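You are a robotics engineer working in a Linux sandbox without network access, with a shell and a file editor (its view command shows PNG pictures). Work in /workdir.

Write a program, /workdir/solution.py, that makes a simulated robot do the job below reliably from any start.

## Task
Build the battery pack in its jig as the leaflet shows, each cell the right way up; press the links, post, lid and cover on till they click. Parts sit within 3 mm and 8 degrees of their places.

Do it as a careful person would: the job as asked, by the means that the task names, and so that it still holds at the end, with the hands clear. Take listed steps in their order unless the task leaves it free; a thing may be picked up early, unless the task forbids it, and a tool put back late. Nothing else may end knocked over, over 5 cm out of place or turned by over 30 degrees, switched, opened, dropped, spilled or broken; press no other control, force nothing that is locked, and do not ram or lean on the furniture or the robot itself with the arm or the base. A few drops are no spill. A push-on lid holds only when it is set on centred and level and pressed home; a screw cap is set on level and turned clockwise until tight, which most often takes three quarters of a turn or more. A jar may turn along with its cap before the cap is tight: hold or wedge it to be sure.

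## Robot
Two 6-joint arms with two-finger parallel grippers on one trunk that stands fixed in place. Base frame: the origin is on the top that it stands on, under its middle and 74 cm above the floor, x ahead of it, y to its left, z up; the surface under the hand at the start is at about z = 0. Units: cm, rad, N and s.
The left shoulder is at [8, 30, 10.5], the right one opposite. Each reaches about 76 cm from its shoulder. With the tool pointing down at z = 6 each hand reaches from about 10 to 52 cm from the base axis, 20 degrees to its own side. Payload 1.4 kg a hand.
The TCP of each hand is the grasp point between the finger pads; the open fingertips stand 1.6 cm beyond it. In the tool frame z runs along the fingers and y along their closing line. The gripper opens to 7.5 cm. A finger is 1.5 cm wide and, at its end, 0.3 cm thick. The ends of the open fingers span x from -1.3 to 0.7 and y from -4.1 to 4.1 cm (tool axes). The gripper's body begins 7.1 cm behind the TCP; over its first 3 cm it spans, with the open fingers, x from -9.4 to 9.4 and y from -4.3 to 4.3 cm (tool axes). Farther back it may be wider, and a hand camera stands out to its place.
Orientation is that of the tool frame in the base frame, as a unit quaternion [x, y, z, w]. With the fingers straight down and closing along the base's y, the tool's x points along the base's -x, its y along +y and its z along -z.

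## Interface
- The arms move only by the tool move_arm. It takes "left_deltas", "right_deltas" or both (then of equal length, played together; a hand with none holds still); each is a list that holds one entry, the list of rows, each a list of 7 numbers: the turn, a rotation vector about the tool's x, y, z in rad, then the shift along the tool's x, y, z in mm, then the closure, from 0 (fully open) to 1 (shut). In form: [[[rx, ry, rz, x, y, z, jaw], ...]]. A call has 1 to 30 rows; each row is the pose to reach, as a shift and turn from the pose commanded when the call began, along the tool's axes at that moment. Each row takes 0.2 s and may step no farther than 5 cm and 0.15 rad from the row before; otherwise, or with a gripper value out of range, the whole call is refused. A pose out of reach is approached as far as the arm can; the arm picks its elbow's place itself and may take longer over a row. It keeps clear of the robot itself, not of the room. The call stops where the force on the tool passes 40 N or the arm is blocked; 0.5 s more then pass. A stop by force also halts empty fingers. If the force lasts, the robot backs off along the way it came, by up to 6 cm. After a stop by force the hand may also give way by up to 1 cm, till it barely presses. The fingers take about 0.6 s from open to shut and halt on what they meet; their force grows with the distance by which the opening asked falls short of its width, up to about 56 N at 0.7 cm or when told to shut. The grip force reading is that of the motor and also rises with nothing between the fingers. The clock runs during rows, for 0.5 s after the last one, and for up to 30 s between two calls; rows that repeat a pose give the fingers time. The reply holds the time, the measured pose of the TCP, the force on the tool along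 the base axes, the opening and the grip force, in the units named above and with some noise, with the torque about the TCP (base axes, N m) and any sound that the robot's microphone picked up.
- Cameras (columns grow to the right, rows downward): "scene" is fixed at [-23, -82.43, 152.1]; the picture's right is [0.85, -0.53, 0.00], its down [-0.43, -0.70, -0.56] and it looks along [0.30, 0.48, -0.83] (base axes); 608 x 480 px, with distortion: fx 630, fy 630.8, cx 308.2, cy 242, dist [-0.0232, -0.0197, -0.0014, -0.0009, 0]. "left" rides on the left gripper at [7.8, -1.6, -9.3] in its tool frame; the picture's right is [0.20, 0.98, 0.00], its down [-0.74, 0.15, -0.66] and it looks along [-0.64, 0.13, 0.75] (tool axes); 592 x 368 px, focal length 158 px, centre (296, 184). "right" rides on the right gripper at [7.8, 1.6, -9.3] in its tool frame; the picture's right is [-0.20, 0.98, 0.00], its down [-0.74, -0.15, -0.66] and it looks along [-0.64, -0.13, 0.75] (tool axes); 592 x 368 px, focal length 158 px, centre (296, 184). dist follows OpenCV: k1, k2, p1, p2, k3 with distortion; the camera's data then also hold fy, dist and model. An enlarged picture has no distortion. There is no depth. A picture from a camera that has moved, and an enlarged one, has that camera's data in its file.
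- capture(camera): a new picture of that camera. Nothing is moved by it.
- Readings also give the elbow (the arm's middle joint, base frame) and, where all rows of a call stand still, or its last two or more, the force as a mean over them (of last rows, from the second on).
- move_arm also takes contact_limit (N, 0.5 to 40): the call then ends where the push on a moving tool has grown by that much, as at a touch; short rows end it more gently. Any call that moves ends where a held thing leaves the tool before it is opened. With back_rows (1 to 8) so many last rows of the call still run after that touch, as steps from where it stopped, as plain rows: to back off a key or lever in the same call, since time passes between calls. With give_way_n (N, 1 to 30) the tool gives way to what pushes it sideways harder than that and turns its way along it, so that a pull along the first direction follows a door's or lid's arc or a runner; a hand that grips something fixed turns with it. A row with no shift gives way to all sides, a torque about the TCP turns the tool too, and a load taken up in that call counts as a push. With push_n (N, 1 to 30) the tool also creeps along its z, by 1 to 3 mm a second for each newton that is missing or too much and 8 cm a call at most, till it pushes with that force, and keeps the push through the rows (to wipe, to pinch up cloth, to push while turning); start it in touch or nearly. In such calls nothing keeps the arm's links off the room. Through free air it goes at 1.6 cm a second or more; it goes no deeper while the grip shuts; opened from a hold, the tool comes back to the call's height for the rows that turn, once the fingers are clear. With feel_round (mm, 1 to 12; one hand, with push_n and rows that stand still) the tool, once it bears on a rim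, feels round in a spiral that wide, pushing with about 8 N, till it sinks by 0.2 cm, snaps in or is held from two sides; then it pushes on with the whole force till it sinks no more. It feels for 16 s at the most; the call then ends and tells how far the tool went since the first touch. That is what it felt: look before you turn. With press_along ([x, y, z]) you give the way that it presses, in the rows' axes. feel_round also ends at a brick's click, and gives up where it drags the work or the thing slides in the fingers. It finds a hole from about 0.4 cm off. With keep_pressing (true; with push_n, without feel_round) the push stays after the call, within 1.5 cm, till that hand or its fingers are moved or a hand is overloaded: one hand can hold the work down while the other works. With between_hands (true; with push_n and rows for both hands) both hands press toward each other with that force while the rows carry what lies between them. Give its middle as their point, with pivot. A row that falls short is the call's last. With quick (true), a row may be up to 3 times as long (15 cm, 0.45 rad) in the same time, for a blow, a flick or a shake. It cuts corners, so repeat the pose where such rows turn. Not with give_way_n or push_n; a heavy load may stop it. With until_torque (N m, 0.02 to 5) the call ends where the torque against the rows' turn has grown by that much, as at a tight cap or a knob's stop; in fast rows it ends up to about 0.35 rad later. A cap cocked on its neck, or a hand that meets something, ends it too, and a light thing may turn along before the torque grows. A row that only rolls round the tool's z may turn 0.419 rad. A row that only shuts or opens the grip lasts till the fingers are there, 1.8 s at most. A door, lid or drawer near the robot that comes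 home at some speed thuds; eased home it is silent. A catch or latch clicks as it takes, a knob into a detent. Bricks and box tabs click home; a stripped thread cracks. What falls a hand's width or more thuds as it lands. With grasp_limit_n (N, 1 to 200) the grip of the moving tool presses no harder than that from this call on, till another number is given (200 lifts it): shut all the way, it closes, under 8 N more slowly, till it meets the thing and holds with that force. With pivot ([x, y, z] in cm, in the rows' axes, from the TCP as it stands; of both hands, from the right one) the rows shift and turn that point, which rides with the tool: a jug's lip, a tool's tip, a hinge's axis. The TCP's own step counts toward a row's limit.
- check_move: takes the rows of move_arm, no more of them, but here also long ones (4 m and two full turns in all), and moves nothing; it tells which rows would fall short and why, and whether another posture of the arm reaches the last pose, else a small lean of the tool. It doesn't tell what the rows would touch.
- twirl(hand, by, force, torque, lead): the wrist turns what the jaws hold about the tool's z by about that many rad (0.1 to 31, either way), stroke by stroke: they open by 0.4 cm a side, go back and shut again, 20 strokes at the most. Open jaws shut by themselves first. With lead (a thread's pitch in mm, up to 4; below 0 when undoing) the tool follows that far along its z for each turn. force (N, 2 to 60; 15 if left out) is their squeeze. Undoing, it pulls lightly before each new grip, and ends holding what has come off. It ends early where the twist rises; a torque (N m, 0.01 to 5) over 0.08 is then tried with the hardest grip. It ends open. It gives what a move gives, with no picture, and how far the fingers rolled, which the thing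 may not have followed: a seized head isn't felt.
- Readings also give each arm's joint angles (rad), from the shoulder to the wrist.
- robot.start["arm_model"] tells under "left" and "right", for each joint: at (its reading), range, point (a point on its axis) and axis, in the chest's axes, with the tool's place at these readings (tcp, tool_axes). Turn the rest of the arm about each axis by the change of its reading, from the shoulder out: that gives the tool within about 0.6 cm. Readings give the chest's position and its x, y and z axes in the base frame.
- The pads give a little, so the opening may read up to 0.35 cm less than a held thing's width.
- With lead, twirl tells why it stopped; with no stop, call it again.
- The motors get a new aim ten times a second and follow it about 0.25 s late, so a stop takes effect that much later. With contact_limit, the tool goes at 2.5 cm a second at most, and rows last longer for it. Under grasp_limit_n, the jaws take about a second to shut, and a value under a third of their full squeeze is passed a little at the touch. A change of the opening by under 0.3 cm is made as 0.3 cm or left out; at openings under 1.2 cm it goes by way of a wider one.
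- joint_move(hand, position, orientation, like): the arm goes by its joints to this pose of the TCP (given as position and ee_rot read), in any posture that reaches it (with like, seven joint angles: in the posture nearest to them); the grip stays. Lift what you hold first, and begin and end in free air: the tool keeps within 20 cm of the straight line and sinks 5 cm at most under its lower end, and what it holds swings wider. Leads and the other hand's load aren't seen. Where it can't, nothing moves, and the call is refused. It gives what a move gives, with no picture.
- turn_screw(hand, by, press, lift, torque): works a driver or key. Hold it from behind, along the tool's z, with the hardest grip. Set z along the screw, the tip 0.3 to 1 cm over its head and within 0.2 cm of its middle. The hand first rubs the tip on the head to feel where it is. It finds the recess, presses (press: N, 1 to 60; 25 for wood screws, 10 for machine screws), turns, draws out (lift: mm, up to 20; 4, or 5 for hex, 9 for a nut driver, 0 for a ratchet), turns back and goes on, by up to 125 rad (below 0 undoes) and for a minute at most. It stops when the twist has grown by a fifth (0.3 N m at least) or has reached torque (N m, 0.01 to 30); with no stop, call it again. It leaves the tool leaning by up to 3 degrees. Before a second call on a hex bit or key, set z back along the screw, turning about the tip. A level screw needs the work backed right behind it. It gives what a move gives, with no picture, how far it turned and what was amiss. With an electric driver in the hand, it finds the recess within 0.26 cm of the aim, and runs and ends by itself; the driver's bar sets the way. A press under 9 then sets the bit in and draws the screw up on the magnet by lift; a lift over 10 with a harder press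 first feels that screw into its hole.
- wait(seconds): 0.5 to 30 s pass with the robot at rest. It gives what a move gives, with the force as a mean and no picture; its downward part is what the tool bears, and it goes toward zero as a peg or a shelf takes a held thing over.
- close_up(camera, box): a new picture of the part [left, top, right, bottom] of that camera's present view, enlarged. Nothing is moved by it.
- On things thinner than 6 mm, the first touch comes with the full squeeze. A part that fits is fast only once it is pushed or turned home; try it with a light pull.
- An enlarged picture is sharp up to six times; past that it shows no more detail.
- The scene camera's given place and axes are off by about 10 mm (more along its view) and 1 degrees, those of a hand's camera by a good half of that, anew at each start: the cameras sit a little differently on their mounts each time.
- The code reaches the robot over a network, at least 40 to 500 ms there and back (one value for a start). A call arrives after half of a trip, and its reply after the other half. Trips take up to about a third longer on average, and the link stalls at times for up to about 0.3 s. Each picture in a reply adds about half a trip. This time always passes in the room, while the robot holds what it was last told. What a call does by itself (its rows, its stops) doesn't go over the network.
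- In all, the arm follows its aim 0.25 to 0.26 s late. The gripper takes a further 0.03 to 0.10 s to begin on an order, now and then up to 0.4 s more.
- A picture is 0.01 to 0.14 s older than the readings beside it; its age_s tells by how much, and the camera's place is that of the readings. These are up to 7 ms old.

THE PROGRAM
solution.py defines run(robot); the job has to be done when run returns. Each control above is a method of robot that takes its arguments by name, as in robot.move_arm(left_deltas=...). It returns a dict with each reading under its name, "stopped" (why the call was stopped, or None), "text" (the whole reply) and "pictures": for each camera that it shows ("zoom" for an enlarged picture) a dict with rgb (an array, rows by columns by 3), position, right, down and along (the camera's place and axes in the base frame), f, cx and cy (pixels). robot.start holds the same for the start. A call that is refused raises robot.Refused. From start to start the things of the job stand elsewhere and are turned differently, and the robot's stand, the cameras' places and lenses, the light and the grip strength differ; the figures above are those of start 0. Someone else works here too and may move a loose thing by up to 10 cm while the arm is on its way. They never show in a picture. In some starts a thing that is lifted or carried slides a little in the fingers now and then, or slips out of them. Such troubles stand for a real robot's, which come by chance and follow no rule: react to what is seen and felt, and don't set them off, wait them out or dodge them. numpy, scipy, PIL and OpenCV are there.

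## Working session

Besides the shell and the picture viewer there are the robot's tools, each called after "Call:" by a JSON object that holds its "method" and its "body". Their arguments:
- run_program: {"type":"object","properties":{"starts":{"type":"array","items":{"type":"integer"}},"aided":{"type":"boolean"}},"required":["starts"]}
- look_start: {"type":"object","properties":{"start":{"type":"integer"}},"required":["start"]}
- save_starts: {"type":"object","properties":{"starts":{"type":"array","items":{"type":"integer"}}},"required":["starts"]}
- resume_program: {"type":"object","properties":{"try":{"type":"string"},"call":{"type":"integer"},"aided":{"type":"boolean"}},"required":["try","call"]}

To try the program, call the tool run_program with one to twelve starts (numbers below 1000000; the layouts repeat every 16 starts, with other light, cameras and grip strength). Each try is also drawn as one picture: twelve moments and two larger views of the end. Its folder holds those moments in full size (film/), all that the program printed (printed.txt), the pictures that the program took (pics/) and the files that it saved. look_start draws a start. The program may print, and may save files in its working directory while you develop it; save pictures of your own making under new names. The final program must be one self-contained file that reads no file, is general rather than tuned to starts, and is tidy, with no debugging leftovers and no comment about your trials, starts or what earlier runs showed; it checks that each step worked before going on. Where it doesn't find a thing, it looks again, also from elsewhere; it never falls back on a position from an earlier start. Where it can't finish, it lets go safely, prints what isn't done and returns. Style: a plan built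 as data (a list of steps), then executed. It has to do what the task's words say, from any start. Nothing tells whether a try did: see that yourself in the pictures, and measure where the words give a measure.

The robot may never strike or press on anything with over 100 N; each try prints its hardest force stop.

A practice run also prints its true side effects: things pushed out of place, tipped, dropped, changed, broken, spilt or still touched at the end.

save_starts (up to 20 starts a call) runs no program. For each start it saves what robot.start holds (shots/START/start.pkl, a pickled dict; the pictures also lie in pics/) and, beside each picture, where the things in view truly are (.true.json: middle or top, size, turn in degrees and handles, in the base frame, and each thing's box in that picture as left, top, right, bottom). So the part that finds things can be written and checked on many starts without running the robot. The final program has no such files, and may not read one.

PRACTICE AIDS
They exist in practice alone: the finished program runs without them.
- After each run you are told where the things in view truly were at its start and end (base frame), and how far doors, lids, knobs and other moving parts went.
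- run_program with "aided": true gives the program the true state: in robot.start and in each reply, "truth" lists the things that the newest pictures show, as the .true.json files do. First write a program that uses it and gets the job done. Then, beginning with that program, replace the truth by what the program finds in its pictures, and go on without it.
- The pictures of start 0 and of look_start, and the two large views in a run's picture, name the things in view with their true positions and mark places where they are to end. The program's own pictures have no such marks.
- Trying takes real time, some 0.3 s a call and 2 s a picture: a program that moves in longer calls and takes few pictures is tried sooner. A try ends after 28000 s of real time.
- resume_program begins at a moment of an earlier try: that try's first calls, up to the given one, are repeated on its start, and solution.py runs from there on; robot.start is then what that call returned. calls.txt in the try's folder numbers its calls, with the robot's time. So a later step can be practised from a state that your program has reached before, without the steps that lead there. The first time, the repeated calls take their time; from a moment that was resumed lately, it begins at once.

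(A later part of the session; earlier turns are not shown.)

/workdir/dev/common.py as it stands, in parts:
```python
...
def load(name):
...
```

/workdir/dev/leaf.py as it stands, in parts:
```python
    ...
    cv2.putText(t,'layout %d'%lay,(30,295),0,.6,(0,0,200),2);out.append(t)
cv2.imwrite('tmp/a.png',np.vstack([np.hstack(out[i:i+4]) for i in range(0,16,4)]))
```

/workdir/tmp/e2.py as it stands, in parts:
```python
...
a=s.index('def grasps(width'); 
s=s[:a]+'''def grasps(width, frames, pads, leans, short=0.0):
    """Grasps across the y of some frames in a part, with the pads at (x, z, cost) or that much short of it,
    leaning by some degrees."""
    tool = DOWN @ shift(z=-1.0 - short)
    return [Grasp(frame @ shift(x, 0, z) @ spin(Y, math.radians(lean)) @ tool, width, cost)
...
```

```bash
cd /workdir; for s in 0 5 10; do echo == $s; grep -E "NEXT_MOVE|STAGED|TROUBLE|RECOVER" runs/047_start$s/out.txt | cut -c1-190 | awk '!seen[$0]++' | head -70; done; ls runs/047_start0
```

```text
== 0
NEXT_MOVE right cover (43.22 -23.20 0.01 y121.2 t0.0) w2.5 tool [ 43.21 -23.2    2.31] tilt 0  drop 0.00 final False cpu 3.5/23
NEXT_MOVE right cover (43.14 -23.30 2.89 y-59.0 t1.1) w2.5 tool [ 33.49 -12.55   2.16] tilt 1 (33.50 -12.50 0.00 y150.0 t0.0) drop 0.00 final False cpu 3.5/39
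NEXT_MOVE left cover (33.50 -12.50 0.00 y-30.0 t0.0) w2.5 tool [ 33.75 -12.07   2.17] tilt 30  drop 0.00 final False cpu 0.0/39
NEXT_MOVE left cover (33.17 -12.52 2.89 y-29.1 t0.7) w2.5 tool [36.13  0.13  2.68] tilt 41 (37.05 -1.45 1.56 y120.0 t90.0) drop 0.00 final True cpu 0.0/42
STAGED cover_1_2 (37.05 -1.45 1.56 y120.0 t90.0)
NEXT_MOVE right cover (36.68 -0.95 1.57 y119.5 t90.0) w2.5 tool [36.36 -0.38  2.43] tilt 30  drop 0.00 final False cpu 0.0/45
NEXT_MOVE right cover (36.87 -1.10 4.72 y119.6 t89.2) w2.5 tool [20.49 13.02  2.18] tilt 41 (20.50 13.50 2.20 y0.0 t180.0) drop 0.00 final True cpu 0.0/48
STAGED cover_2_1 (20.50 13.50 2.20 y-0.0 t180.0)
NEXT_MOVE left cover (20.45 13.32 2.20 y-1.3 t179.9) w2.5 tool [20.45 13.32  2.05] tilt 0  drop 0.00 final False cpu 15.4/66
NEXT_MOVE right cover (20.43 13.34 0.02 y-0.9 t0.0) w3.1 tool [20.09 13.34  2.26] tilt 20  drop 0.00 final False cpu 0.0/70
NEXT_MOVE left cover (20.38 13.44 0.03 y-0.8 t0.1) w3.1 tool [20.38 13.44  2.33] tilt 0  drop 0.00 final False cpu 3.5/76
NEXT_MOVE left cover (20.46 13.38 3.20 y-0.7 t0.6) w3.1 tool [19.48 -5.46  2.2 ] tilt 1 (19.50 -5.50 0.00 y120.0 t0.0) drop 0.00 final False cpu 3.5/82
NEXT_MOVE right cover (19.50 -5.50 0.00 y-60.0 t0.0) w3.1 tool [19.75 -5.93  2.17] tilt 30  drop 0.00 final False cpu 0.0/83
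NEXT_MOVE right cover (19.62 -5.55 3.33 y-59.7 t0.8) w3.1 tool [36.5  -1.08  2.43] tilt 40 (36.50 0.60 1.26 y-90.0 t90.0) drop 0.00 final True cpu 0.0/85
STAGED cover_3_3 (36.50 0.60 1.27 y-90.0 t90.0)
NEXT_MOVE right cover (36.46 -0.37 1.26 y-90.4 t90.0) w3.1 tool [36.45 -2.17  2.03] tilt 40  drop 0.00 final False cpu 3.0/92
NEXT_MOVE right cover (36.56 -0.57 4.39 y-91.1 t90.4) w3.1 tool [19.76 -5.97  2.32] tilt 30 (19.50 -5.50 0.00 y120.0 t0.0) drop 0.00 final False cpu 2.9/100
NEXT_MOVE left cover (19.50 -5.50 0.00 y-60.0 t0.0) w3.1 tool [19.5 -5.5  2.3] tilt 0  drop 0.00 final False cpu 0.0/100
NEXT_MOVE left cover (19.63 -5.59 2.95 y-59.4 t0.0) w3.1 tool [20.5  14.44  2.37] tilt 0 (20.50 14.50 0.00 y90.0 t0.0) drop 0.00 final True cpu 0.0/103
STAGED cover_4_0 (20.50 14.50 0.00 y-90.0 t0.0)
RECOVER 1
RECOVER 2
NEXT_MOVE right link (14.57 -2.89 -0.01 y31.1 t0.1) w1.6 tool [14.64 -2.85  1.99] tilt 5  drop 0.00 final False cpu 6.2/114
NEXT_MOVE right link (14.71 -2.95 3.12 y30.4 t0.4) w1.6 tool [ 33.48 -12.51   1.9 ] tilt 4 (33.50 -12.50 0.00 y150.0 t0.0) drop 0.00 final False cpu 5.9/121
NEXT_MOVE left link (33.50 -12.50 0.00 y-30.0 t0.0) w4.4 tool [ 33.75 -12.07   1.87] tilt 30  drop 0.00 final False cpu 0.0/122
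NEXT_MOVE left link (33.79 -12.75 3.28 y-30.1 t0.7) w4.4 tool [36.5   0.76  1.91] tilt 40 (36.50 -0.97 0.80 y90.0 t90.0) drop 0.00 final True cpu 0.0/126
STAGED link_1_2 (36.50 -0.97 0.80 y90.0 t90.0)
NEXT_MOVE right link (36.34 -0.32 0.81 y90.2 t90.0) w4.4 tool [36.34 -0.88  2.03] tilt 40  drop 0.00 final False cpu 16.1/145
NEXT_MOVE right link (36.33 -0.38 3.73 y90.2 t89.7) w4.4 tool [19.99 -6.38  2.  ] tilt 30 (19.50 -5.50 0.94 y30.0 t180.0) drop 0.00 final False cpu 16.9/164
NEXT_MOVE right link (19.50 -5.50 0.94 y-150.0 t180.0) w1.6 tool [19.5  -5.5   1.94] tilt 0  drop 0.00 final False cpu 0.0/165
NEXT_MOVE right link (19.66 -5.32 3.93 y-149.9 t179.5) w1.6 tool [ 20.51 -11.5    1.83] tilt 0 (20.50 -11.50 0.94 y120.0 t180.0) drop 0.00 final True cpu 0.0/167
STAGED link_2_1 (20.50 -11.50 0.94 y-60.0 t180.0)
NEXT_MOVE left link (20.46 -11.57 0.94 y-60.0 t180.0) w4.4 tool [ 21.15 -11.17   1.85] tilt 30  drop 0.00 final False cpu 17.9/187
NEXT_MOVE left link (20.42 -11.65 3.83 y-59.8 t179.5) w4.4 tool [ 20.55 -16.95   2.26] tilt 40 (21.09 -17.27 0.80 y-30.0 t90.0) drop 0.00 final False cpu 16.5/205
NEXT_MOVE right link (21.09 -17.27 0.80 y-30.0 t90.0) w4.4 tool [ 22.19 -17.9    2.19] tilt 30  drop 0.00 final False cpu 0.0/206
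NEXT_MOVE right link (20.36 -16.88 3.86 y-30.2 t92.0) w4.4 tool [ 26.57 -12.96   1.78] tilt 42 (27.50 -13.50 0.00 y60.0 t0.0) drop 0.00 final True cpu 0.0/207
STAGED link_3_0 (27.50 -13.50 0.00 y-120.0 t0.0)
RECOVER 3
RECOVER 4
NEXT_MOVE right lid (35.13 -38.41 -0.01 y100.8 t0.1) w5.8 tool [ 35.03 -37.91   3.06] tilt 30  drop 0.00 final False cpu 4.8/217
NEXT_MOVE right lid (35.08 -38.46 3.13 y100.8 t1.1) w5.8 tool [ 35.91 -19.53   7.55] tilt 61 (37.40 -16.94 7.05 y-120.0 t90.0) drop 0.00 final False cpu 6.0/225
NEXT_MOVE left lid (37.40 -16.94 7.05 y-120.0 t90.0) w3.6 tool [ 34.04 -17.08  14.  ] tilt 60  drop 0.00 final False cpu 5.7/231
NEXT_MOVE left lid (37.55 -16.55 9.55 y-120.6 t90.6) w3.6 tool [39.51 31.68  5.64] tilt 30 (41.30 38.50 2.88 y180.0 t90.0) drop 0.00 final False cpu 5.4/239
NEXT_MOVE left lid (41.30 38.50 2.88 y180.0 t90.0) w3.6 tool [39.5  31.79  5.82] tilt 15  drop 0.00 final False cpu 0.0/240
NEXT_MOVE left lid (41.37 38.34 5.95 y179.8 t89.9) w3.6 tool [34.67 29.14  5.73] tilt 15 (41.40 30.94 2.88 y120.0 t90.0) drop 0.00 final True cpu 0.0/243
STAGED lid_1_2 (41.40 30.94 2.88 y120.0 t90.0)
NEXT_MOVE left lid (41.51 30.94 2.86 y120.2 t90.1) w3.6 tool [34.59 29.    5.69] tilt 30  drop 0.00 final False cpu 5.4/252
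NEXT_MOVE left lid (41.51 31.05 5.74 y120.4 t90.0) w3.6 tool [41.49 46.54  6.01] tilt 30 (43.30 53.50 2.88 y180.0 t90.0) drop 0.00 final False cpu 5.6/260
NEXT_MOVE left lid (43.30 53.50 2.88 y180.0 t90.0) w3.6 tool [41.5  46.34  5.56] tilt 45  drop 0.00 final False cpu 5.5/266
NEXT_MOVE left lid (43.55 53.52 5.73 y179.4 t88.7) w3.6 tool [34.3  42.47 14.27] tilt 44 (33.94 45.40 7.05 y-30.0 t90.0) drop 0.00 final False cpu 5.8/274
NEXT_MOVE left lid (33.94 45.40 7.05 y-30.0 t90.0) w5.8 tool [34.4  45.13 13.14] tilt 42  drop 0.00 final False cpu 0.0/274
NEXT_MOVE left lid (34.29 45.56 10.21 y-29.2 t89.9) w5.8 tool [ 36.5  -24.08   3.12] tilt 48 (36.50 -30.50 3.60 y90.0 t180.0) drop 0.00 final True cpu 0.0/277
RECOVER 5
NEXT_MOVE left lid (34.28 45.64 10.22 y-29.2 t89.8) w5.8 tool [ 36.5  -24.08   3.12] tilt 48 (36.50 -30.50 3.60 y90.0 t180.0) drop 0.00 final True cpu 0.0/277
RECOVER 6
NEXT_MOVE left lid (34.30 45.70 10.21 y-29.1 t89.8) w5.8 tool [ 36.5  -24.08   3.12] tilt 48 (36.50 -30.50 3.60 y90.0 t180.0) drop 0.00 final True cpu 2.1/280
RECOVER 7
NEXT_MOVE left lid (34.26 45.72 10.21 y-29.1 t89.8) w5.8 tool [ 30.94 -15.29   3.12] tilt 48 (36.50 -18.50 3.60 y150.0 t180.0) drop 0.00 final False cpu 5.8/286
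RECOVER 8
NEXT_MOVE left lid (34.25 45.73 10.21 y-29.1 t89.8) w5.8 tool [ 29.94 -21.29   3.12] tilt 48 (35.50 -24.50 3.60 y150.0 t180.0) drop 0.00 final False cpu 6.0/293
RECOVER 9
NEXT_MOVE left lid (34.25 45.75 10.21 y-29.0 t89.7) w5.8 tool [ 29.29 -29.94   3.12] tilt 48 (32.50 -35.50 3.60 y120.0 t180.0) drop 0.00 final False cpu 5.8/299
RECOVER 10
NEXT_MOVE left lid (34.23 45.76 10.17 y-29.0 t89.7) w5.8 tool [ 30.94 -27.29   3.12] tilt 48 (36.50 -30.50 3.60 y150.0 t180.0) drop 0.00 final False cpu 6.4/306
RECOVER 11
NEXT_MOVE left lid (34.22 45.77 10.16 y-29.1 t89.8) w5.8 tool [ 21.5  -31.08   3.12] tilt 48 (21.50 -37.50 3.60 y90.0 t180.0) drop 0.00 final False cpu 6.1/312
RECOVER 12
NEXT_MOVE left lid (34.21 45.78 10.14 y-29.0 t89.8) w5.8 tool [ 33.29 -24.94   3.12] tilt 48 (36.50 -30.50 3.60 y120.0 t180.0) drop 0.00 final False cpu 6.2/319
RECOVER 13
RECOVER 14
== 5
NEXT_MOVE right cover (19.49 -38.09 0.01 y104.7 t0.1) w2.5 tool [ 19.97 -37.96   2.18] tilt 30  drop 0.00 final False cpu 0.1/22
NEXT_MOVE right cover (19.56 -37.93 2.97 y-75.2 t1.1) w2.5 tool [20.49 12.82  2.5 ] tilt 39 (20.50 14.60 1.56 y-90.0 t90.0) drop 0.00 final True cpu 0.0/24
STAGED cover_1_2 (20.50 14.60 1.57 y-90.0 t90.0)
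NEXT_MOVE left cover (20.42 13.77 1.57 y-90.6 t89.8) w2.5 tool [20.4  12.63  2.58] tilt 0  drop 0.00 final False cpu 17.6/45
NEXT_MOVE left cover (20.28 13.92 4.57 y-89.7 t91.0) w2.5 tool [40.49 13.57  2.41] tilt 2 (40.50 14.60 1.56 y-90.0 t90.0) drop 0.00 final False cpu 18.8/69
NEXT_MOVE left cover (40.50 14.60 1.57 y-90.0 t90.0) w2.5 tool [40.5  13.95  2.43] tilt 30  drop 0.00 final False cpu 0.2/70
NEXT_MOVE left cover (40.13 14.53 4.66 y-89.2 t89.0) w2.5 tool [ 20.04 -15.19   2.19] tilt 40 (19.50 -15.50 2.20 y120.0 t180.0) drop 0.00 final True cpu 0.1/74
STAGED cover_2_1 (19.50 -15.50 2.20 y120.0 t180.0)
NEXT_MOVE right cover (19.40 -15.26 2.20 y120.1 t179.9) w3.1 tool [ 19.65 -15.7    1.91] tilt 30  drop 0.00 final False cpu 16.4/93
NEXT_MOVE right cover (19.43 -15.46 0.01 y120.1 t0.0) w3.1 tool [ 19.68 -15.89   2.17] tilt 30  drop 0.00 final False cpu 0.0/97
NEXT_MOVE right cover (19.64 -15.49 3.38 y-59.9 t0.8) w3.1 tool [19.83 13.11  2.45] tilt 41 (21.45 14.05 1.26 y-150.0 t90.0) drop 0.00 final True cpu 0.0/99
STAGED cover_3_3 (21.45 14.05 1.27 y-150.0 t90.0)
NEXT_MOVE left cover (20.52 13.39 1.26 y-150.0 t90.0) w3.1 tool [19.09 12.56  2.13] tilt 30  drop 0.00 final False cpu 3.2/105
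NEXT_MOVE left cover (20.40 13.30 4.45 y-149.8 t91.0) w3.1 tool [39.5  20.05  2.33] tilt 41 (39.50 19.50 0.00 y90.0 t0.0) drop 0.00 final False cpu 4.2/112
NEXT_MOVE left cover (39.50 19.50 0.00 y90.0 t0.0) w2.5 tool [39.33 19.5   2.28] tilt 10  drop 0.00 final False cpu 0.0/113
NEXT_MOVE left cover (39.35 19.84 2.89 y-90.8 t0.0) w2.5 tool [43.43  0.63  2.08] tilt 10 (43.50 0.50 0.00 y30.0 t0.0) drop 0.00 final True cpu 0.0/115
STAGED cover_4_0 (43.50 0.50 0.00 y-150.0 t0.0)
RECOVER 1
RECOVER 2
NEXT_MOVE right link (23.34 -11.10 -0.00 y158.4 t0.1) w1.6 tool [ 23.33 -11.1    2.  ] tilt 0  drop 0.00 final False cpu 19.8/139
NEXT_MOVE right link (23.40 -11.11 3.26 y158.9 t0.7) w1.6 tool [ 38.53 -20.5    1.97] tilt 0 (38.50 -20.50 0.00 y0.0 t0.0) drop 0.00 final False cpu 20.5/161
NEXT_MOVE right link (38.50 -20.50 0.00 y0.0 t0.0) w4.4 tool [ 38.5  -21.     1.87] tilt 30  drop 0.00 final False cpu 20.9/183
NEXT_MOVE right link (38.65 -20.30 3.32 y-180.0 t0.9) w4.4 tool [20.42 13.51  2.  ] tilt 39 (21.97 13.50 0.80 y180.0 t90.0) drop 0.00 final False cpu 19.7/205
NEXT_MOVE left link (21.97 13.50 0.80 y180.0 t90.0) w4.4 tool [21.5 13.5  2.4] tilt 0  drop 0.00 final False cpu 0.0/205
NEXT_MOVE left link (21.53 13.48 3.91 y178.7 t88.7) w4.4 tool [21.46 13.44  2.36] tilt 1 (21.73 13.91 0.80 y-120.0 t90.0) drop 0.00 final True cpu 0.0/207
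STAGED link_1_2 (21.73 13.91 0.80 y-120.0 t90.0)
NEXT_MOVE right link (21.64 13.99 0.80 y-119.9 t90.2) w4.4 tool [21.27 13.34  2.37] tilt 10  drop 0.00 final False cpu 21.0/231
NEXT_MOVE right link (21.20 13.19 0.81 y60.0 t90.2) w4.4 tool [21.3  13.36  2.38] tilt 10  drop 0.00 final False cpu 19.9/253
NEXT_MOVE right link (21.42 13.37 3.71 y59.8 t91.0) w4.4 tool [ 20.68 -10.84   2.36] tilt 10 (20.73 -10.91 0.80 y120.0 t90.0) drop 0.00 final False cpu 21.7/277
NEXT_MOVE right link (20.73 -10.91 0.80 y120.0 t90.0) w4.4 tool [ 20.9  -11.19   2.19] tilt 30  drop 0.00 final False cpu 0.0/277
NEXT_MOVE right link (20.72 -11.36 4.22 y120.2 t89.7) w4.4 tool [38.    0.65  1.91] tilt 40 (37.50 1.50 0.94 y30.0 t180.0) drop 0.00 final True cpu 0.0/279
STAGED link_2_1 (37.50 1.50 0.94 y30.0 t180.0)
NEXT_MOVE right link (37.74 1.45 0.95 y30.5 t179.9) w4.4 tool [38.14  0.76  1.87] tilt 30  drop 0.00 final False cpu 21.2/304
NEXT_MOVE left link (37.84 1.44 0.03 y30.2 t0.2) w1.6 tool [37.76  1.39  2.02] tilt 5  drop 0.00 final False cpu 0.0/306
NEXT_MOVE left link (37.67 1.52 2.95 y30.0 t0.4) w1.6 tool [20.5  13.59  2.08] tilt 5 (20.50 13.50 0.00 y90.0 t0.0) drop 0.00 final True cpu 0.0/308
STAGED link_3_0 (20.50 13.50 0.00 y-90.0 t0.0)
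RECOVER 3
RECOVER 4
NEXT_MOVE right lid (27.17 -50.82 -0.02 y-162.3 t0.1) w5.8 tool [ 26.7  -50.97   3.05] tilt 30  drop 0.00 final False cpu 4.4/318
NEXT_MOVE right lid (27.24 -50.83 3.13 y-162.9 t0.5) w5.8 tool [ 38.63 -32.99   7.44] tilt 61 (41.06 -31.60 7.05 y-150.0 t90.0) drop 0.00 final False cpu 8.0/332
NEXT_MOVE right lid (41.06 -31.60 7.05 y-150.0 t90.0) w3.6 tool [ 38.16 -30.18  14.21] tilt 45  drop 0.00 final False cpu 6.7/340
NEXT_MOVE NONE cpu 7.8/428
NEXT_MOVE NONE cpu 8.5/437
NEXT_MOVE NONE cpu 8.8/446
NEXT_MOVE NONE cpu 9.0/455
NEXT_MOVE NONE cpu 9.1/464
NEXT_MOVE NONE cpu 8.9/473
NEXT_MOVE NONE cpu 8.9/482
NEXT_MOVE NONE cpu 8.1/490
NEXT_MOVE NONE cpu 8.9/499
NEXT_MOVE NONE cpu 9.7/509
RECOVER 5
RECOVER 6
NEXT_MOVE right base (18.82 1.56 -0.16 y-98.3 t0.2) w5.6 tool [18.81  1.55  2.84] tilt 0  drop 0.00 final False cpu 11.4/523
NEXT_MOVE right base (19.11 1.33 2.74 y-97.7 t0.2) w5.6 tool [ 23.51 -31.04   2.62] tilt 0 (23.50 -31.12 -0.16 y90.0 t0.0) drop 0.00 final False cpu 12.3/540
NEXT_MOVE right base (23.50 -31.12 -0.16 y90.0 t0.0) w5.6 tool [ 23.5  -33.62   2.71] tilt 30  drop 0.00 final False cpu 6.8/548
NEXT_MOVE right base (23.45 -30.32 2.03 y88.4 t18.4) w5.6 tool [ 22.66 -34.09   5.72] tilt 22  drop 0.00 final False cpu 6.9/562
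NEXT_MOVE right base (23.52 -30.37 4.82 y88.3 t19.2) w5.6 tool [ 25.52 -53.61  11.54] tilt 60 (25.50 -56.28 6.95 y90.0 t90.0) drop 0.00 final False cpu 10.9/578
NEXT_MOVE right base (25.50 -56.28 6.95 y90.0 t90.0) w3.0 tool [ 23.1  -54.78  14.17] tilt 30  drop 0.00 final False cpu 3.4/581
NEXT_MOVE right base (25.71 -55.86 9.77 y90.0 t88.5) w3.0 tool [20.28 29.85  5.25] tilt 60 (18.72 36.88 2.80 y-0.0 t90.0) drop 0.00 final True cpu 0.0/588
RECOVER 7
NEXT_MOVE right base (25.49 -55.96 9.63 y89.9 t88.5) w3.0 tool [20.28 29.85  5.25] tilt 60 (18.72 36.88 2.80 y-0.0 t90.0) drop 0.00 final True cpu 0.0/588
RECOVER 8
NEXT_MOVE right base (25.31 -56.04 9.58 y89.8 t88.6) w3.0 tool [20.28 29.85  5.25] tilt 60 (18.72 36.88 2.80 y-0.0 t90.0) drop 0.00 final True cpu 4.0/593
RECOVER 9
NEXT_MOVE NONE cpu 10.8/604
NEXT_MOVE right base (25.13 -55.98 9.45 y89.7 t88.6) w3.0 tool [ 33.28 -46.05  13.98] tilt 30 (31.72 -48.50 6.95 y0.0 t90.0) drop 0.00 final False cpu 11.7/616
NEXT_MOVE right base (31.72 -48.50 6.95 y0.0 t90.0) w3.0 tool [ 33.22 -45.89  14.01] tilt 45  drop 0.00 final False cpu 0.0/616
NEXT_MOVE right base (31.34 -48.56 10.08 y3.2 t89.3) w3.0 tool [20.29 29.76  5.42] tilt 45 (18.72 36.88 2.80 y-0.0 t90.0) drop 0.00 final True cpu 0.0/619
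STAGED base_1_2 (18.72 36.88 2.80 y-0.0 t90.0)
== 10
NEXT_MOVE right cover (36.03 -6.84 0.00 y156.1 t0.0) w2.5 tool [35.77 -7.43  2.07] tilt 40  drop 0.00 final False cpu 13.9/43
RECOVER 1
NEXT_MOVE right cover (36.06 -6.87 0.01 y156.2 t0.1) w2.5 tool [35.8  -7.46  2.08] tilt 40  drop 0.00 final False cpu 12.3/58
NEXT_MOVE right cover (38.99 -12.59 0.01 y156.8 t0.0) w2.5 tool [ 38.74 -13.19   2.08] tilt 40  drop 0.00 final False cpu 12.1/74
NEXT_MOVE right cover (39.07 -12.47 3.21 y-22.8 t1.6) w2.5 tool [17.83 -8.06  2.86] tilt 31 (16.95 -6.55 1.56 y-60.0 t90.0) drop 0.00 final False cpu 13.5/90
NEXT_MOVE NONE cpu 12.6/103
NEXT_MOVE NONE cpu 13.1/116
NEXT_MOVE NONE cpu 13.1/130
NEXT_MOVE NONE cpu 12.7/142
NEXT_MOVE NONE cpu 12.0/154
NEXT_MOVE NONE cpu 12.6/167
NEXT_MOVE NONE cpu 12.8/180
NEXT_MOVE NONE cpu 12.8/193
NEXT_MOVE NONE cpu 12.8/205
NEXT_MOVE NONE cpu 13.0/219
RECOVER 2
RECOVER 3
NEXT_MOVE right link (32.20 -15.20 0.01 y122.5 t0.1) w1.6 tool [ 32.2  -15.2    2.01] tilt 0  drop 0.00 final False cpu 5.4/227
NEXT_MOVE right link (32.20 -15.23 3.24 y122.7 t1.2) w1.6 tool [ 28.46 -14.54   1.88] tilt 1 (28.50 -14.50 0.00 y30.0 t0.0) drop 0.00 final False cpu 5.3/234
NEXT_MOVE right link (28.50 -14.50 0.00 y30.0 t0.0) w4.4 tool [ 28.75 -14.93   1.87] tilt 30  drop 0.00 final False cpu 0.0/234
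NEXT_MOVE right link (28.81 -14.62 3.22 y-150.1 t0.5) w4.4 tool [ 14.5  -13.56   1.93] tilt 39 (14.50 -12.03 0.80 y-90.0 t90.0) drop 0.00 final True cpu 0.0/237
STAGED link_1_2 (14.50 -12.03 0.80 y-90.0 t90.0)
NEXT_MOVE left link (14.43 -12.61 0.80 y-89.6 t90.2) w4.4 tool [ 14.42 -12.06   2.03] tilt 40  drop 0.00 final False cpu 0.0/240
NEXT_MOVE left link (14.53 -12.64 3.89 y-89.6 t89.1) w4.4 tool [15.9   9.79  1.87] tilt 30 (15.50 10.50 0.94 y30.0 t180.0) drop 0.00 final True cpu 0.0/247
STAGED link_2_1 (15.50 10.50 0.94 y-150.0 t180.0)
NEXT_MOVE left link (15.71 10.23 0.94 y-149.9 t179.9) w4.4 tool [16.11  9.54  1.86] tilt 30  drop 0.00 final False cpu 13.5/263
NEXT_MOVE left link (15.85 10.13 4.12 y-149.7 t178.3) w4.4 tool [17.01 -0.58  2.32] tilt 38 (16.73 -1.09 0.80 y-120.0 t90.0) drop 0.00 final False cpu 14.4/279
NEXT_MOVE right link (16.73 -1.09 0.80 y-120.0 t90.0) w4.4 tool [15.99 -2.39  2.03] tilt 40  drop 0.00 final False cpu 0.0/279
NEXT_MOVE left link (16.60 -1.05 0.79 y60.2 t90.0) w4.4 tool [17.34  0.26  2.02] tilt 40  drop 0.00 final False cpu 5.1/289
NEXT_MOVE right link (17.07 -0.39 0.79 y-119.7 t90.0) w4.4 tool [16.32 -1.69  2.02] tilt 40  drop 0.00 final False cpu 5.8/300
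NEXT_MOVE right link (17.02 0.01 3.92 y-119.7 t90.6) w4.4 tool [18.54 -7.5   1.93] tilt 30 (17.50 -7.50 0.00 y90.0 t0.0) drop 0.00 final True cpu 0.0/304
STAGED link_3_0 (17.50 -7.50 -0.00 y-90.0 t0.0)
RECOVER 4
RECOVER 5
NEXT_MOVE right lid (44.15 -32.06 -0.01 y121.1 t0.1) w5.8 tool [ 43.89 -31.63   3.06] tilt 30  drop 0.00 final False cpu 4.4/314
NEXT_MOVE right lid (44.19 -32.35 2.92 y120.7 t0.7) w5.8 tool [ 32.51 -19.81   7.67] tilt 60 (32.50 -16.70 7.05 y-90.0 t90.0) drop 0.00 final False cpu 5.2/321
NEXT_MOVE right lid (32.50 -16.70 7.05 y-90.0 t90.0) w3.6 tool [ 29.82 -18.5   14.21] tilt 45  drop 0.00 final False cpu 4.3/326
NEXT_MOVE left lid (9.77 -11.54 9.32 y72.7 t72.5) w5.8 tool [  9.96 -10.52  16.08] tilt 21  drop 0.00 final False cpu 5.8/627
NEXT_MOVE right lid (22.35 -16.82 12.20 y-141.0 t109.9) w5.8 tool [ 18.38 -19.74  16.94] tilt 58  drop 0.00 final False cpu 6.2/709
NEXT_MOVE NONE cpu 4.7/763
NEXT_MOVE NONE cpu 4.8/767
NEXT_MOVE NONE cpu 4.7/772
NEXT_MOVE NONE cpu 4.8/777
NEXT_MOVE NONE cpu 4.7/782
RECOVER 6
RECOVER 7
NEXT_MOVE left base (40.29 7.21 -0.17 y-91.9 t0.2) w5.6 tool [40.3   7.71  2.7 ] tilt 30  drop 0.00 final False cpu 4.6/789
NEXT_MOVE left base (40.24 7.35 2.36 y-91.8 t0.2) w5.6 tool [40.4   4.55  7.42] tilt 60 (42.91 3.11 6.95 y150.0 t90.0) drop 0.00 final False cpu 4.9/800
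NEXT_MOVE right base (42.91 3.11 6.95 y150.0 t90.0) w3.0 tool [40.3   1.6  14.01] tilt 45  drop 0.00 final False cpu 0.0/801
NEXT_MOVE right base (43.03 3.09 6.96 y150.1 t90.0) w3.0 tool [40.43  1.56 14.01] tilt 45  drop 0.00 final False cpu 0.0/820
NEXT_MOVE right base (42.92 2.97 6.94 y149.6 t90.1) w3.0 tool [40.29  1.46 13.99] tilt 45  drop 0.00 final False cpu 0.0/835
NEXT_MOVE right base (43.00 3.08 6.95 y150.1 t90.0) w3.0 tool [40.33  1.43 13.8 ] tilt 60  drop 0.00 final False cpu 0.0/853
NEXT_MOVE right base (43.04 3.07 6.96 y150.1 t90.0) w3.0 tool [40.44  1.55 14.02] tilt 45  drop 0.00 final False cpu 0.0/872
NEXT_MOVE right base (43.00 3.09 6.95 y150.0 t90.0) w3.0 tool [40.4   1.58 14.01] tilt 45  drop 0.00 final False cpu 0.0/891
NEXT_MOVE right base (43.01 3.07 6.95 y150.1 t89.9) w3.0 tool [40.41  1.55 14.01] tilt 45  drop 0.00 final False cpu 0.0/910
RECOVER 8
RECOVER 9
RECOVER 10
RECOVER 11
calls.txt
dbg
film
film.png
film_base_0_0.pkl
film_cover_0_0.pkl
film_cover_1_2.pkl
film_cover_2_1.pkl
film_cover_3_3.pkl
film_cover_4_0.pkl
film_lid_0_0.pkl
film_lid_1_2.pkl
film_link_0_0.pkl
film_link_1_2.pkl
film_link_2_1.pkl
film_link_3_0.pkl
out.txt
pics
printed.txt
shots_base_0_0.pkl
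shots_cover_0_0.pkl
shots_cover_1_2.pkl
shots_cover_2_1.pkl
shots_cover_3_3.pkl
shots_cover_4_0.pkl
shots_lid_0_0.pkl
shots_lid_1_2.pkl
shots_link_0_0.pkl
shots_link_1_2.pkl
shots_link_2_1.pkl
shots_link_3_0.pkl
solution.py
state.pkl
state_hopeless0.pkl
state_hopeless1.pkl
state_hopeless10.pkl
state_hopeless11.pkl
state_hopeless2.pkl
state_hopeless3.pkl
state_hopeless4.pkl
state_hopeless5.pkl
state_hopeless6.pkl
state_hopeless7.pkl
state_hopeless8.pkl
state_hopeless9.pkl
trouble_01.pkl
trouble_02.pkl
trouble_03.pkl
trouble_04.pkl
trouble_05.pkl
trouble_06.pkl
trouble_07.pkl
trouble_08.pkl
trouble_09.pkl
trouble_10.pkl
trouble_11.pkl
trouble_12.pkl
trouble_13.pkl
trouble_14.pkl
trouble_15.pkl
trouble_16.pkl
trouble_17.pkl
trouble_18.pkl
trouble_19.pkl
truth.txt
```

```bash
cd /workdir && cat dev/common.py | head -60; ls runs/047_start*/shots_*; cat > tmp/v1.py <<'EOF'
import pickle, sys, cv2, numpy as np
rows=[]
for f in sys.argv[1:]:
    i, shots = pickle.load(open(f,'rb'))
    ims=[]
    for s in shots[:5]:
        im=np.ascontiguousarray(s['rgb'][:,:,::-1]); h,w=im.shape[:2]
        im=im[:, (w-h)//2:(w+h)//2]; im=cv2.resize(im,(300,300)); cv2.putText(im,f[5:].replace('shots_','')[4:-4]+' '+str(s['ok']),(3,14),0,.45,(0,255,255),1); ims.append(im)
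    while len(ims)<5: ims.append(np.zeros((300,300,3),np.uint8))
    rows.append(np.hstack(ims))
cv2.imwrite('tmp/a.png',np.vstack(rows))
EOF
python3 tmp/v1.py runs/047_start0/shots_cover_2_1.pkl runs/047_start5/shots_cover_2_1.pkl runs/047_start0/shots_link_2_1.pkl runs/047_start5/shots_link_2_1.pkl runs/047_start10/shots_link_1_2.pkl
```

```text
import sys,pickle,glob,json,time,os
sys.path.insert(0,'/workdir')
import tools
for _f in sorted(glob.glob('/workdir/src/?_*.py')): exec(compile(open(_f).read(),_f,'exec'))
np.set_printoptions(precision=3,suppress=True,linewidth=200)
def overlay(p,items,k=1,others=()):
    im=cv2.resize(np.ascontiguousarray(p.rgb[:,:,::-1]),None,fx=k,fy=k,interpolation=cv2.INTER_CUBIC)
    for sh,M in items:
        P,_=p.outline(sh,M,others,3)
        for u,v in np.rint((p.project(carry(M,P))+0.5)*k-0.5).astype(int): im[v,u]=(255,0,255);im[v,u+1]=(255,255,255)
    return im
def fitdims(make,par,views,fixed=(),reaches=(5,4,3,3,2.5,2,2,2),sd=.3,quiet=False):
    """views: dicts p,key,arg,pre(optional pose between key pose and object),others ; poses: dict key->[M,M0,sd6]"""
    views,poses=views;par=dict(par);keys=[k for k in par if k not in fixed];p0=np.array([par[k] for k in keys]);nk=len(keys);pk=list(poses)
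    for rc in reaches:
        N=nk+6*len(pk);H=np.zeros((N,N));b=np.zeros(N);qs=[];cache={}
        H[:nk,:nk]+=np.eye(nk)/sd**2;b[:nk]+=(np.array([par[k] for k in keys])-p0)/sd**2
        for v in views:
            a=v.get('arg')
            if a not in cache:
                sh=make(par,a);cache[a]=sh,np.array([(make(dict(par,**{k:par[k]+1e-4}),a).edges[:,:6]-sh.edges[:,:6])/1e-4 for k in keys])
            sh,dE=cache[a];p=v['p'];M=poses[v['key']][0];P,al=p.outline(sh,M,v.get('others',()),3)
            if 'keep' in v: k_=v['keep'](P);P,al=P[k_],al[k_]
            E=sh.edges;D=E[:,3:6]-E[:,:3];t=np.clip(((P[:,None]-E[:,:3])*D).sum(2)/np.maximum((D*D).sum(1),1e-12),0,1)
            e=length(E[:,:3]+t[...,None]*D-P[:,None]).argmin(1);t=t[np.arange(len(P)),e]
            S=carry(M,P);px=p.project(S);n=unit(p.project(carry(M,P+.01*al))-px)[:,::-1]*[1,-1];off,w=p.nearest_edges(px,n,rc);r=-off
            g=p.focal/S[:,2:]*np.c_[n,-(n*S[:,:2]).sum(1)/S[:,2]]@M[:3,:3]
            J=np.c_[((dE[:,e,:3]+t[:,None]*(dE[:,e,3:]-dE[:,e,:3]))*g).sum(2).T,np.cross(P,g),g];sc=max(.8,rc/2.5);W=w/(1+(r/sc)**2)**2/sc**2*.3
            ix=np.r_[np.arange(nk),nk+6*pk.index(v['key'])+np.arange(6)];H[np.ix_(ix,ix)]+=J.T@(J*W[:,None]);b[ix]+=J.T@(W*r);qs.append((w*(np.abs(r)<1)).mean())
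        for i,k in enumerate(pk):
            M,M0,s=poses[k];ix=nk+6*i+np.arange(6);H[ix,ix]+=1/np.array(s)**2;b[ix]+=offset(M0,M)/np.array(s)**2
        x=-np.linalg.solve(H,b)
        for k,d in zip(keys,x): par[k]+=d
        for i,k in enumerate(pk): poses[k][0]=poses[k][0]@nudge(x[nk+6*i:nk+6*i+6])
    s=np.sqrt(np.diag(np.linalg.inv(H)))
    if not quiet: print('q',np.round(np.percentile(qs,[0,10,50,90]),2),', '.join('%s=%.3f(%.0f)'%(k,par[k],1000*e) for k,e in zip(keys,s)))
    return par
def load(name):
    st=pickle.load(open(name,'rb'))
    class R: start=pickle.load(open('/workdir/shots/0/start.pkl','rb'))
    w=Builder(R)
    for a,d in zip(w.arms,st['arms']): a.__dict__.update(d)
    w.belief.spread=st['spread'];w.ground.heights=st['heights']
    for t,(p,h) in zip(w.things,st['things']):
        t.pose=p;t.holder=None if h is None else (w.arms if h[0]=='arm' else w.things)[h[1]]
        if h and h[0]=='arm': t.holder.held=t
    for t,a in zip(w.things,st.get('askew',[])): t.askew=a
    return w
def brief(T): return '(%.2f %.2f %.2f y%.1f t%.1f)' % (*T[:3, 3], math.degrees(math.atan2(T[1, 0], T[0, 0]) if abs(T[2, 2]) > .5 else math.atan2(T[1, 2], T[0, 2])), math.degrees(math.acos(np.clip(T[2, 2], -1, 1))))
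import re,functools
@functools.cache
def shots(run):
    """(file, json, side, gap, time) of every picture that the program took"""
    fs=sorted(glob.glob(run+'/pics/*.png'),key=lambda f:int(os.path.basename(f).split('_')[0]))[3:]
    P=[(float(m.group(2)),m.group(1),float(m.group(3))) for m in (re.match(r'  P (.) t([\d.]+).* g([-\d.]+) ',l) for l in open(run+'/out.txt')) if m]
    ts=[float(l.split()[1]) for l in open(run+'/calls.txt') if 'close_up' in l or 'capture' in l];out=[]
    for f,t in zip(fs,ts):
        last=[g for g in P if g[0]<=t+.05][-1];out.append((f,json.load(open(f[:-3]+'json')),last[1],last[2],t))
    return out
def at(w,run,n):
runs/047_start0/shots_base_0_0.pkl
runs/047_start0/shots_cover_0_0.pkl
runs/047_start0/shots_cover_1_2.pkl
runs/047_start0/shots_cover_2_1.pkl
runs/047_start0/shots_cover_3_3.pkl
runs/047_start0/shots_cover_4_0.pkl
runs/047_start0/shots_lid_0_0.pkl
runs/047_start0/shots_lid_1_2.pkl
runs/047_start0/shots_link_0_0.pkl
runs/047_start0/shots_link_1_2.pkl
runs/047_start0/shots_link_2_1.pkl
runs/047_start0/shots_link_3_0.pkl
runs/047_start10/shots_base_0_0.pkl
runs/047_start10/shots_cover_0_0.pkl
runs/047_start10/shots_lid_0_0.pkl
runs/047_start10/shots_link_0_0.pkl
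runs/047_start10/shots_link_1_2.pkl
runs/047_start10/shots_link_2_1.pkl
runs/047_start10/shots_link_3_0.pkl
runs/047_start5/shots_base_0_0.pkl
runs/047_start5/shots_base_1_2.pkl
runs/047_start5/shots_cover_0_0.pkl
runs/047_start5/shots_cover_1_2.pkl
runs/047_start5/shots_cover_2_1.pkl
runs/047_start5/shots_cover_3_3.pkl
runs/047_start5/shots_cover_4_0.pkl
runs/047_start5/shots_lid_0_0.pkl
runs/047_start5/shots_link_0_0.pkl
runs/047_start5/shots_link_1_2.pkl
runs/047_start5/shots_link_2_1.pkl
runs/047_start5/shots_link_3_0.pkl
```

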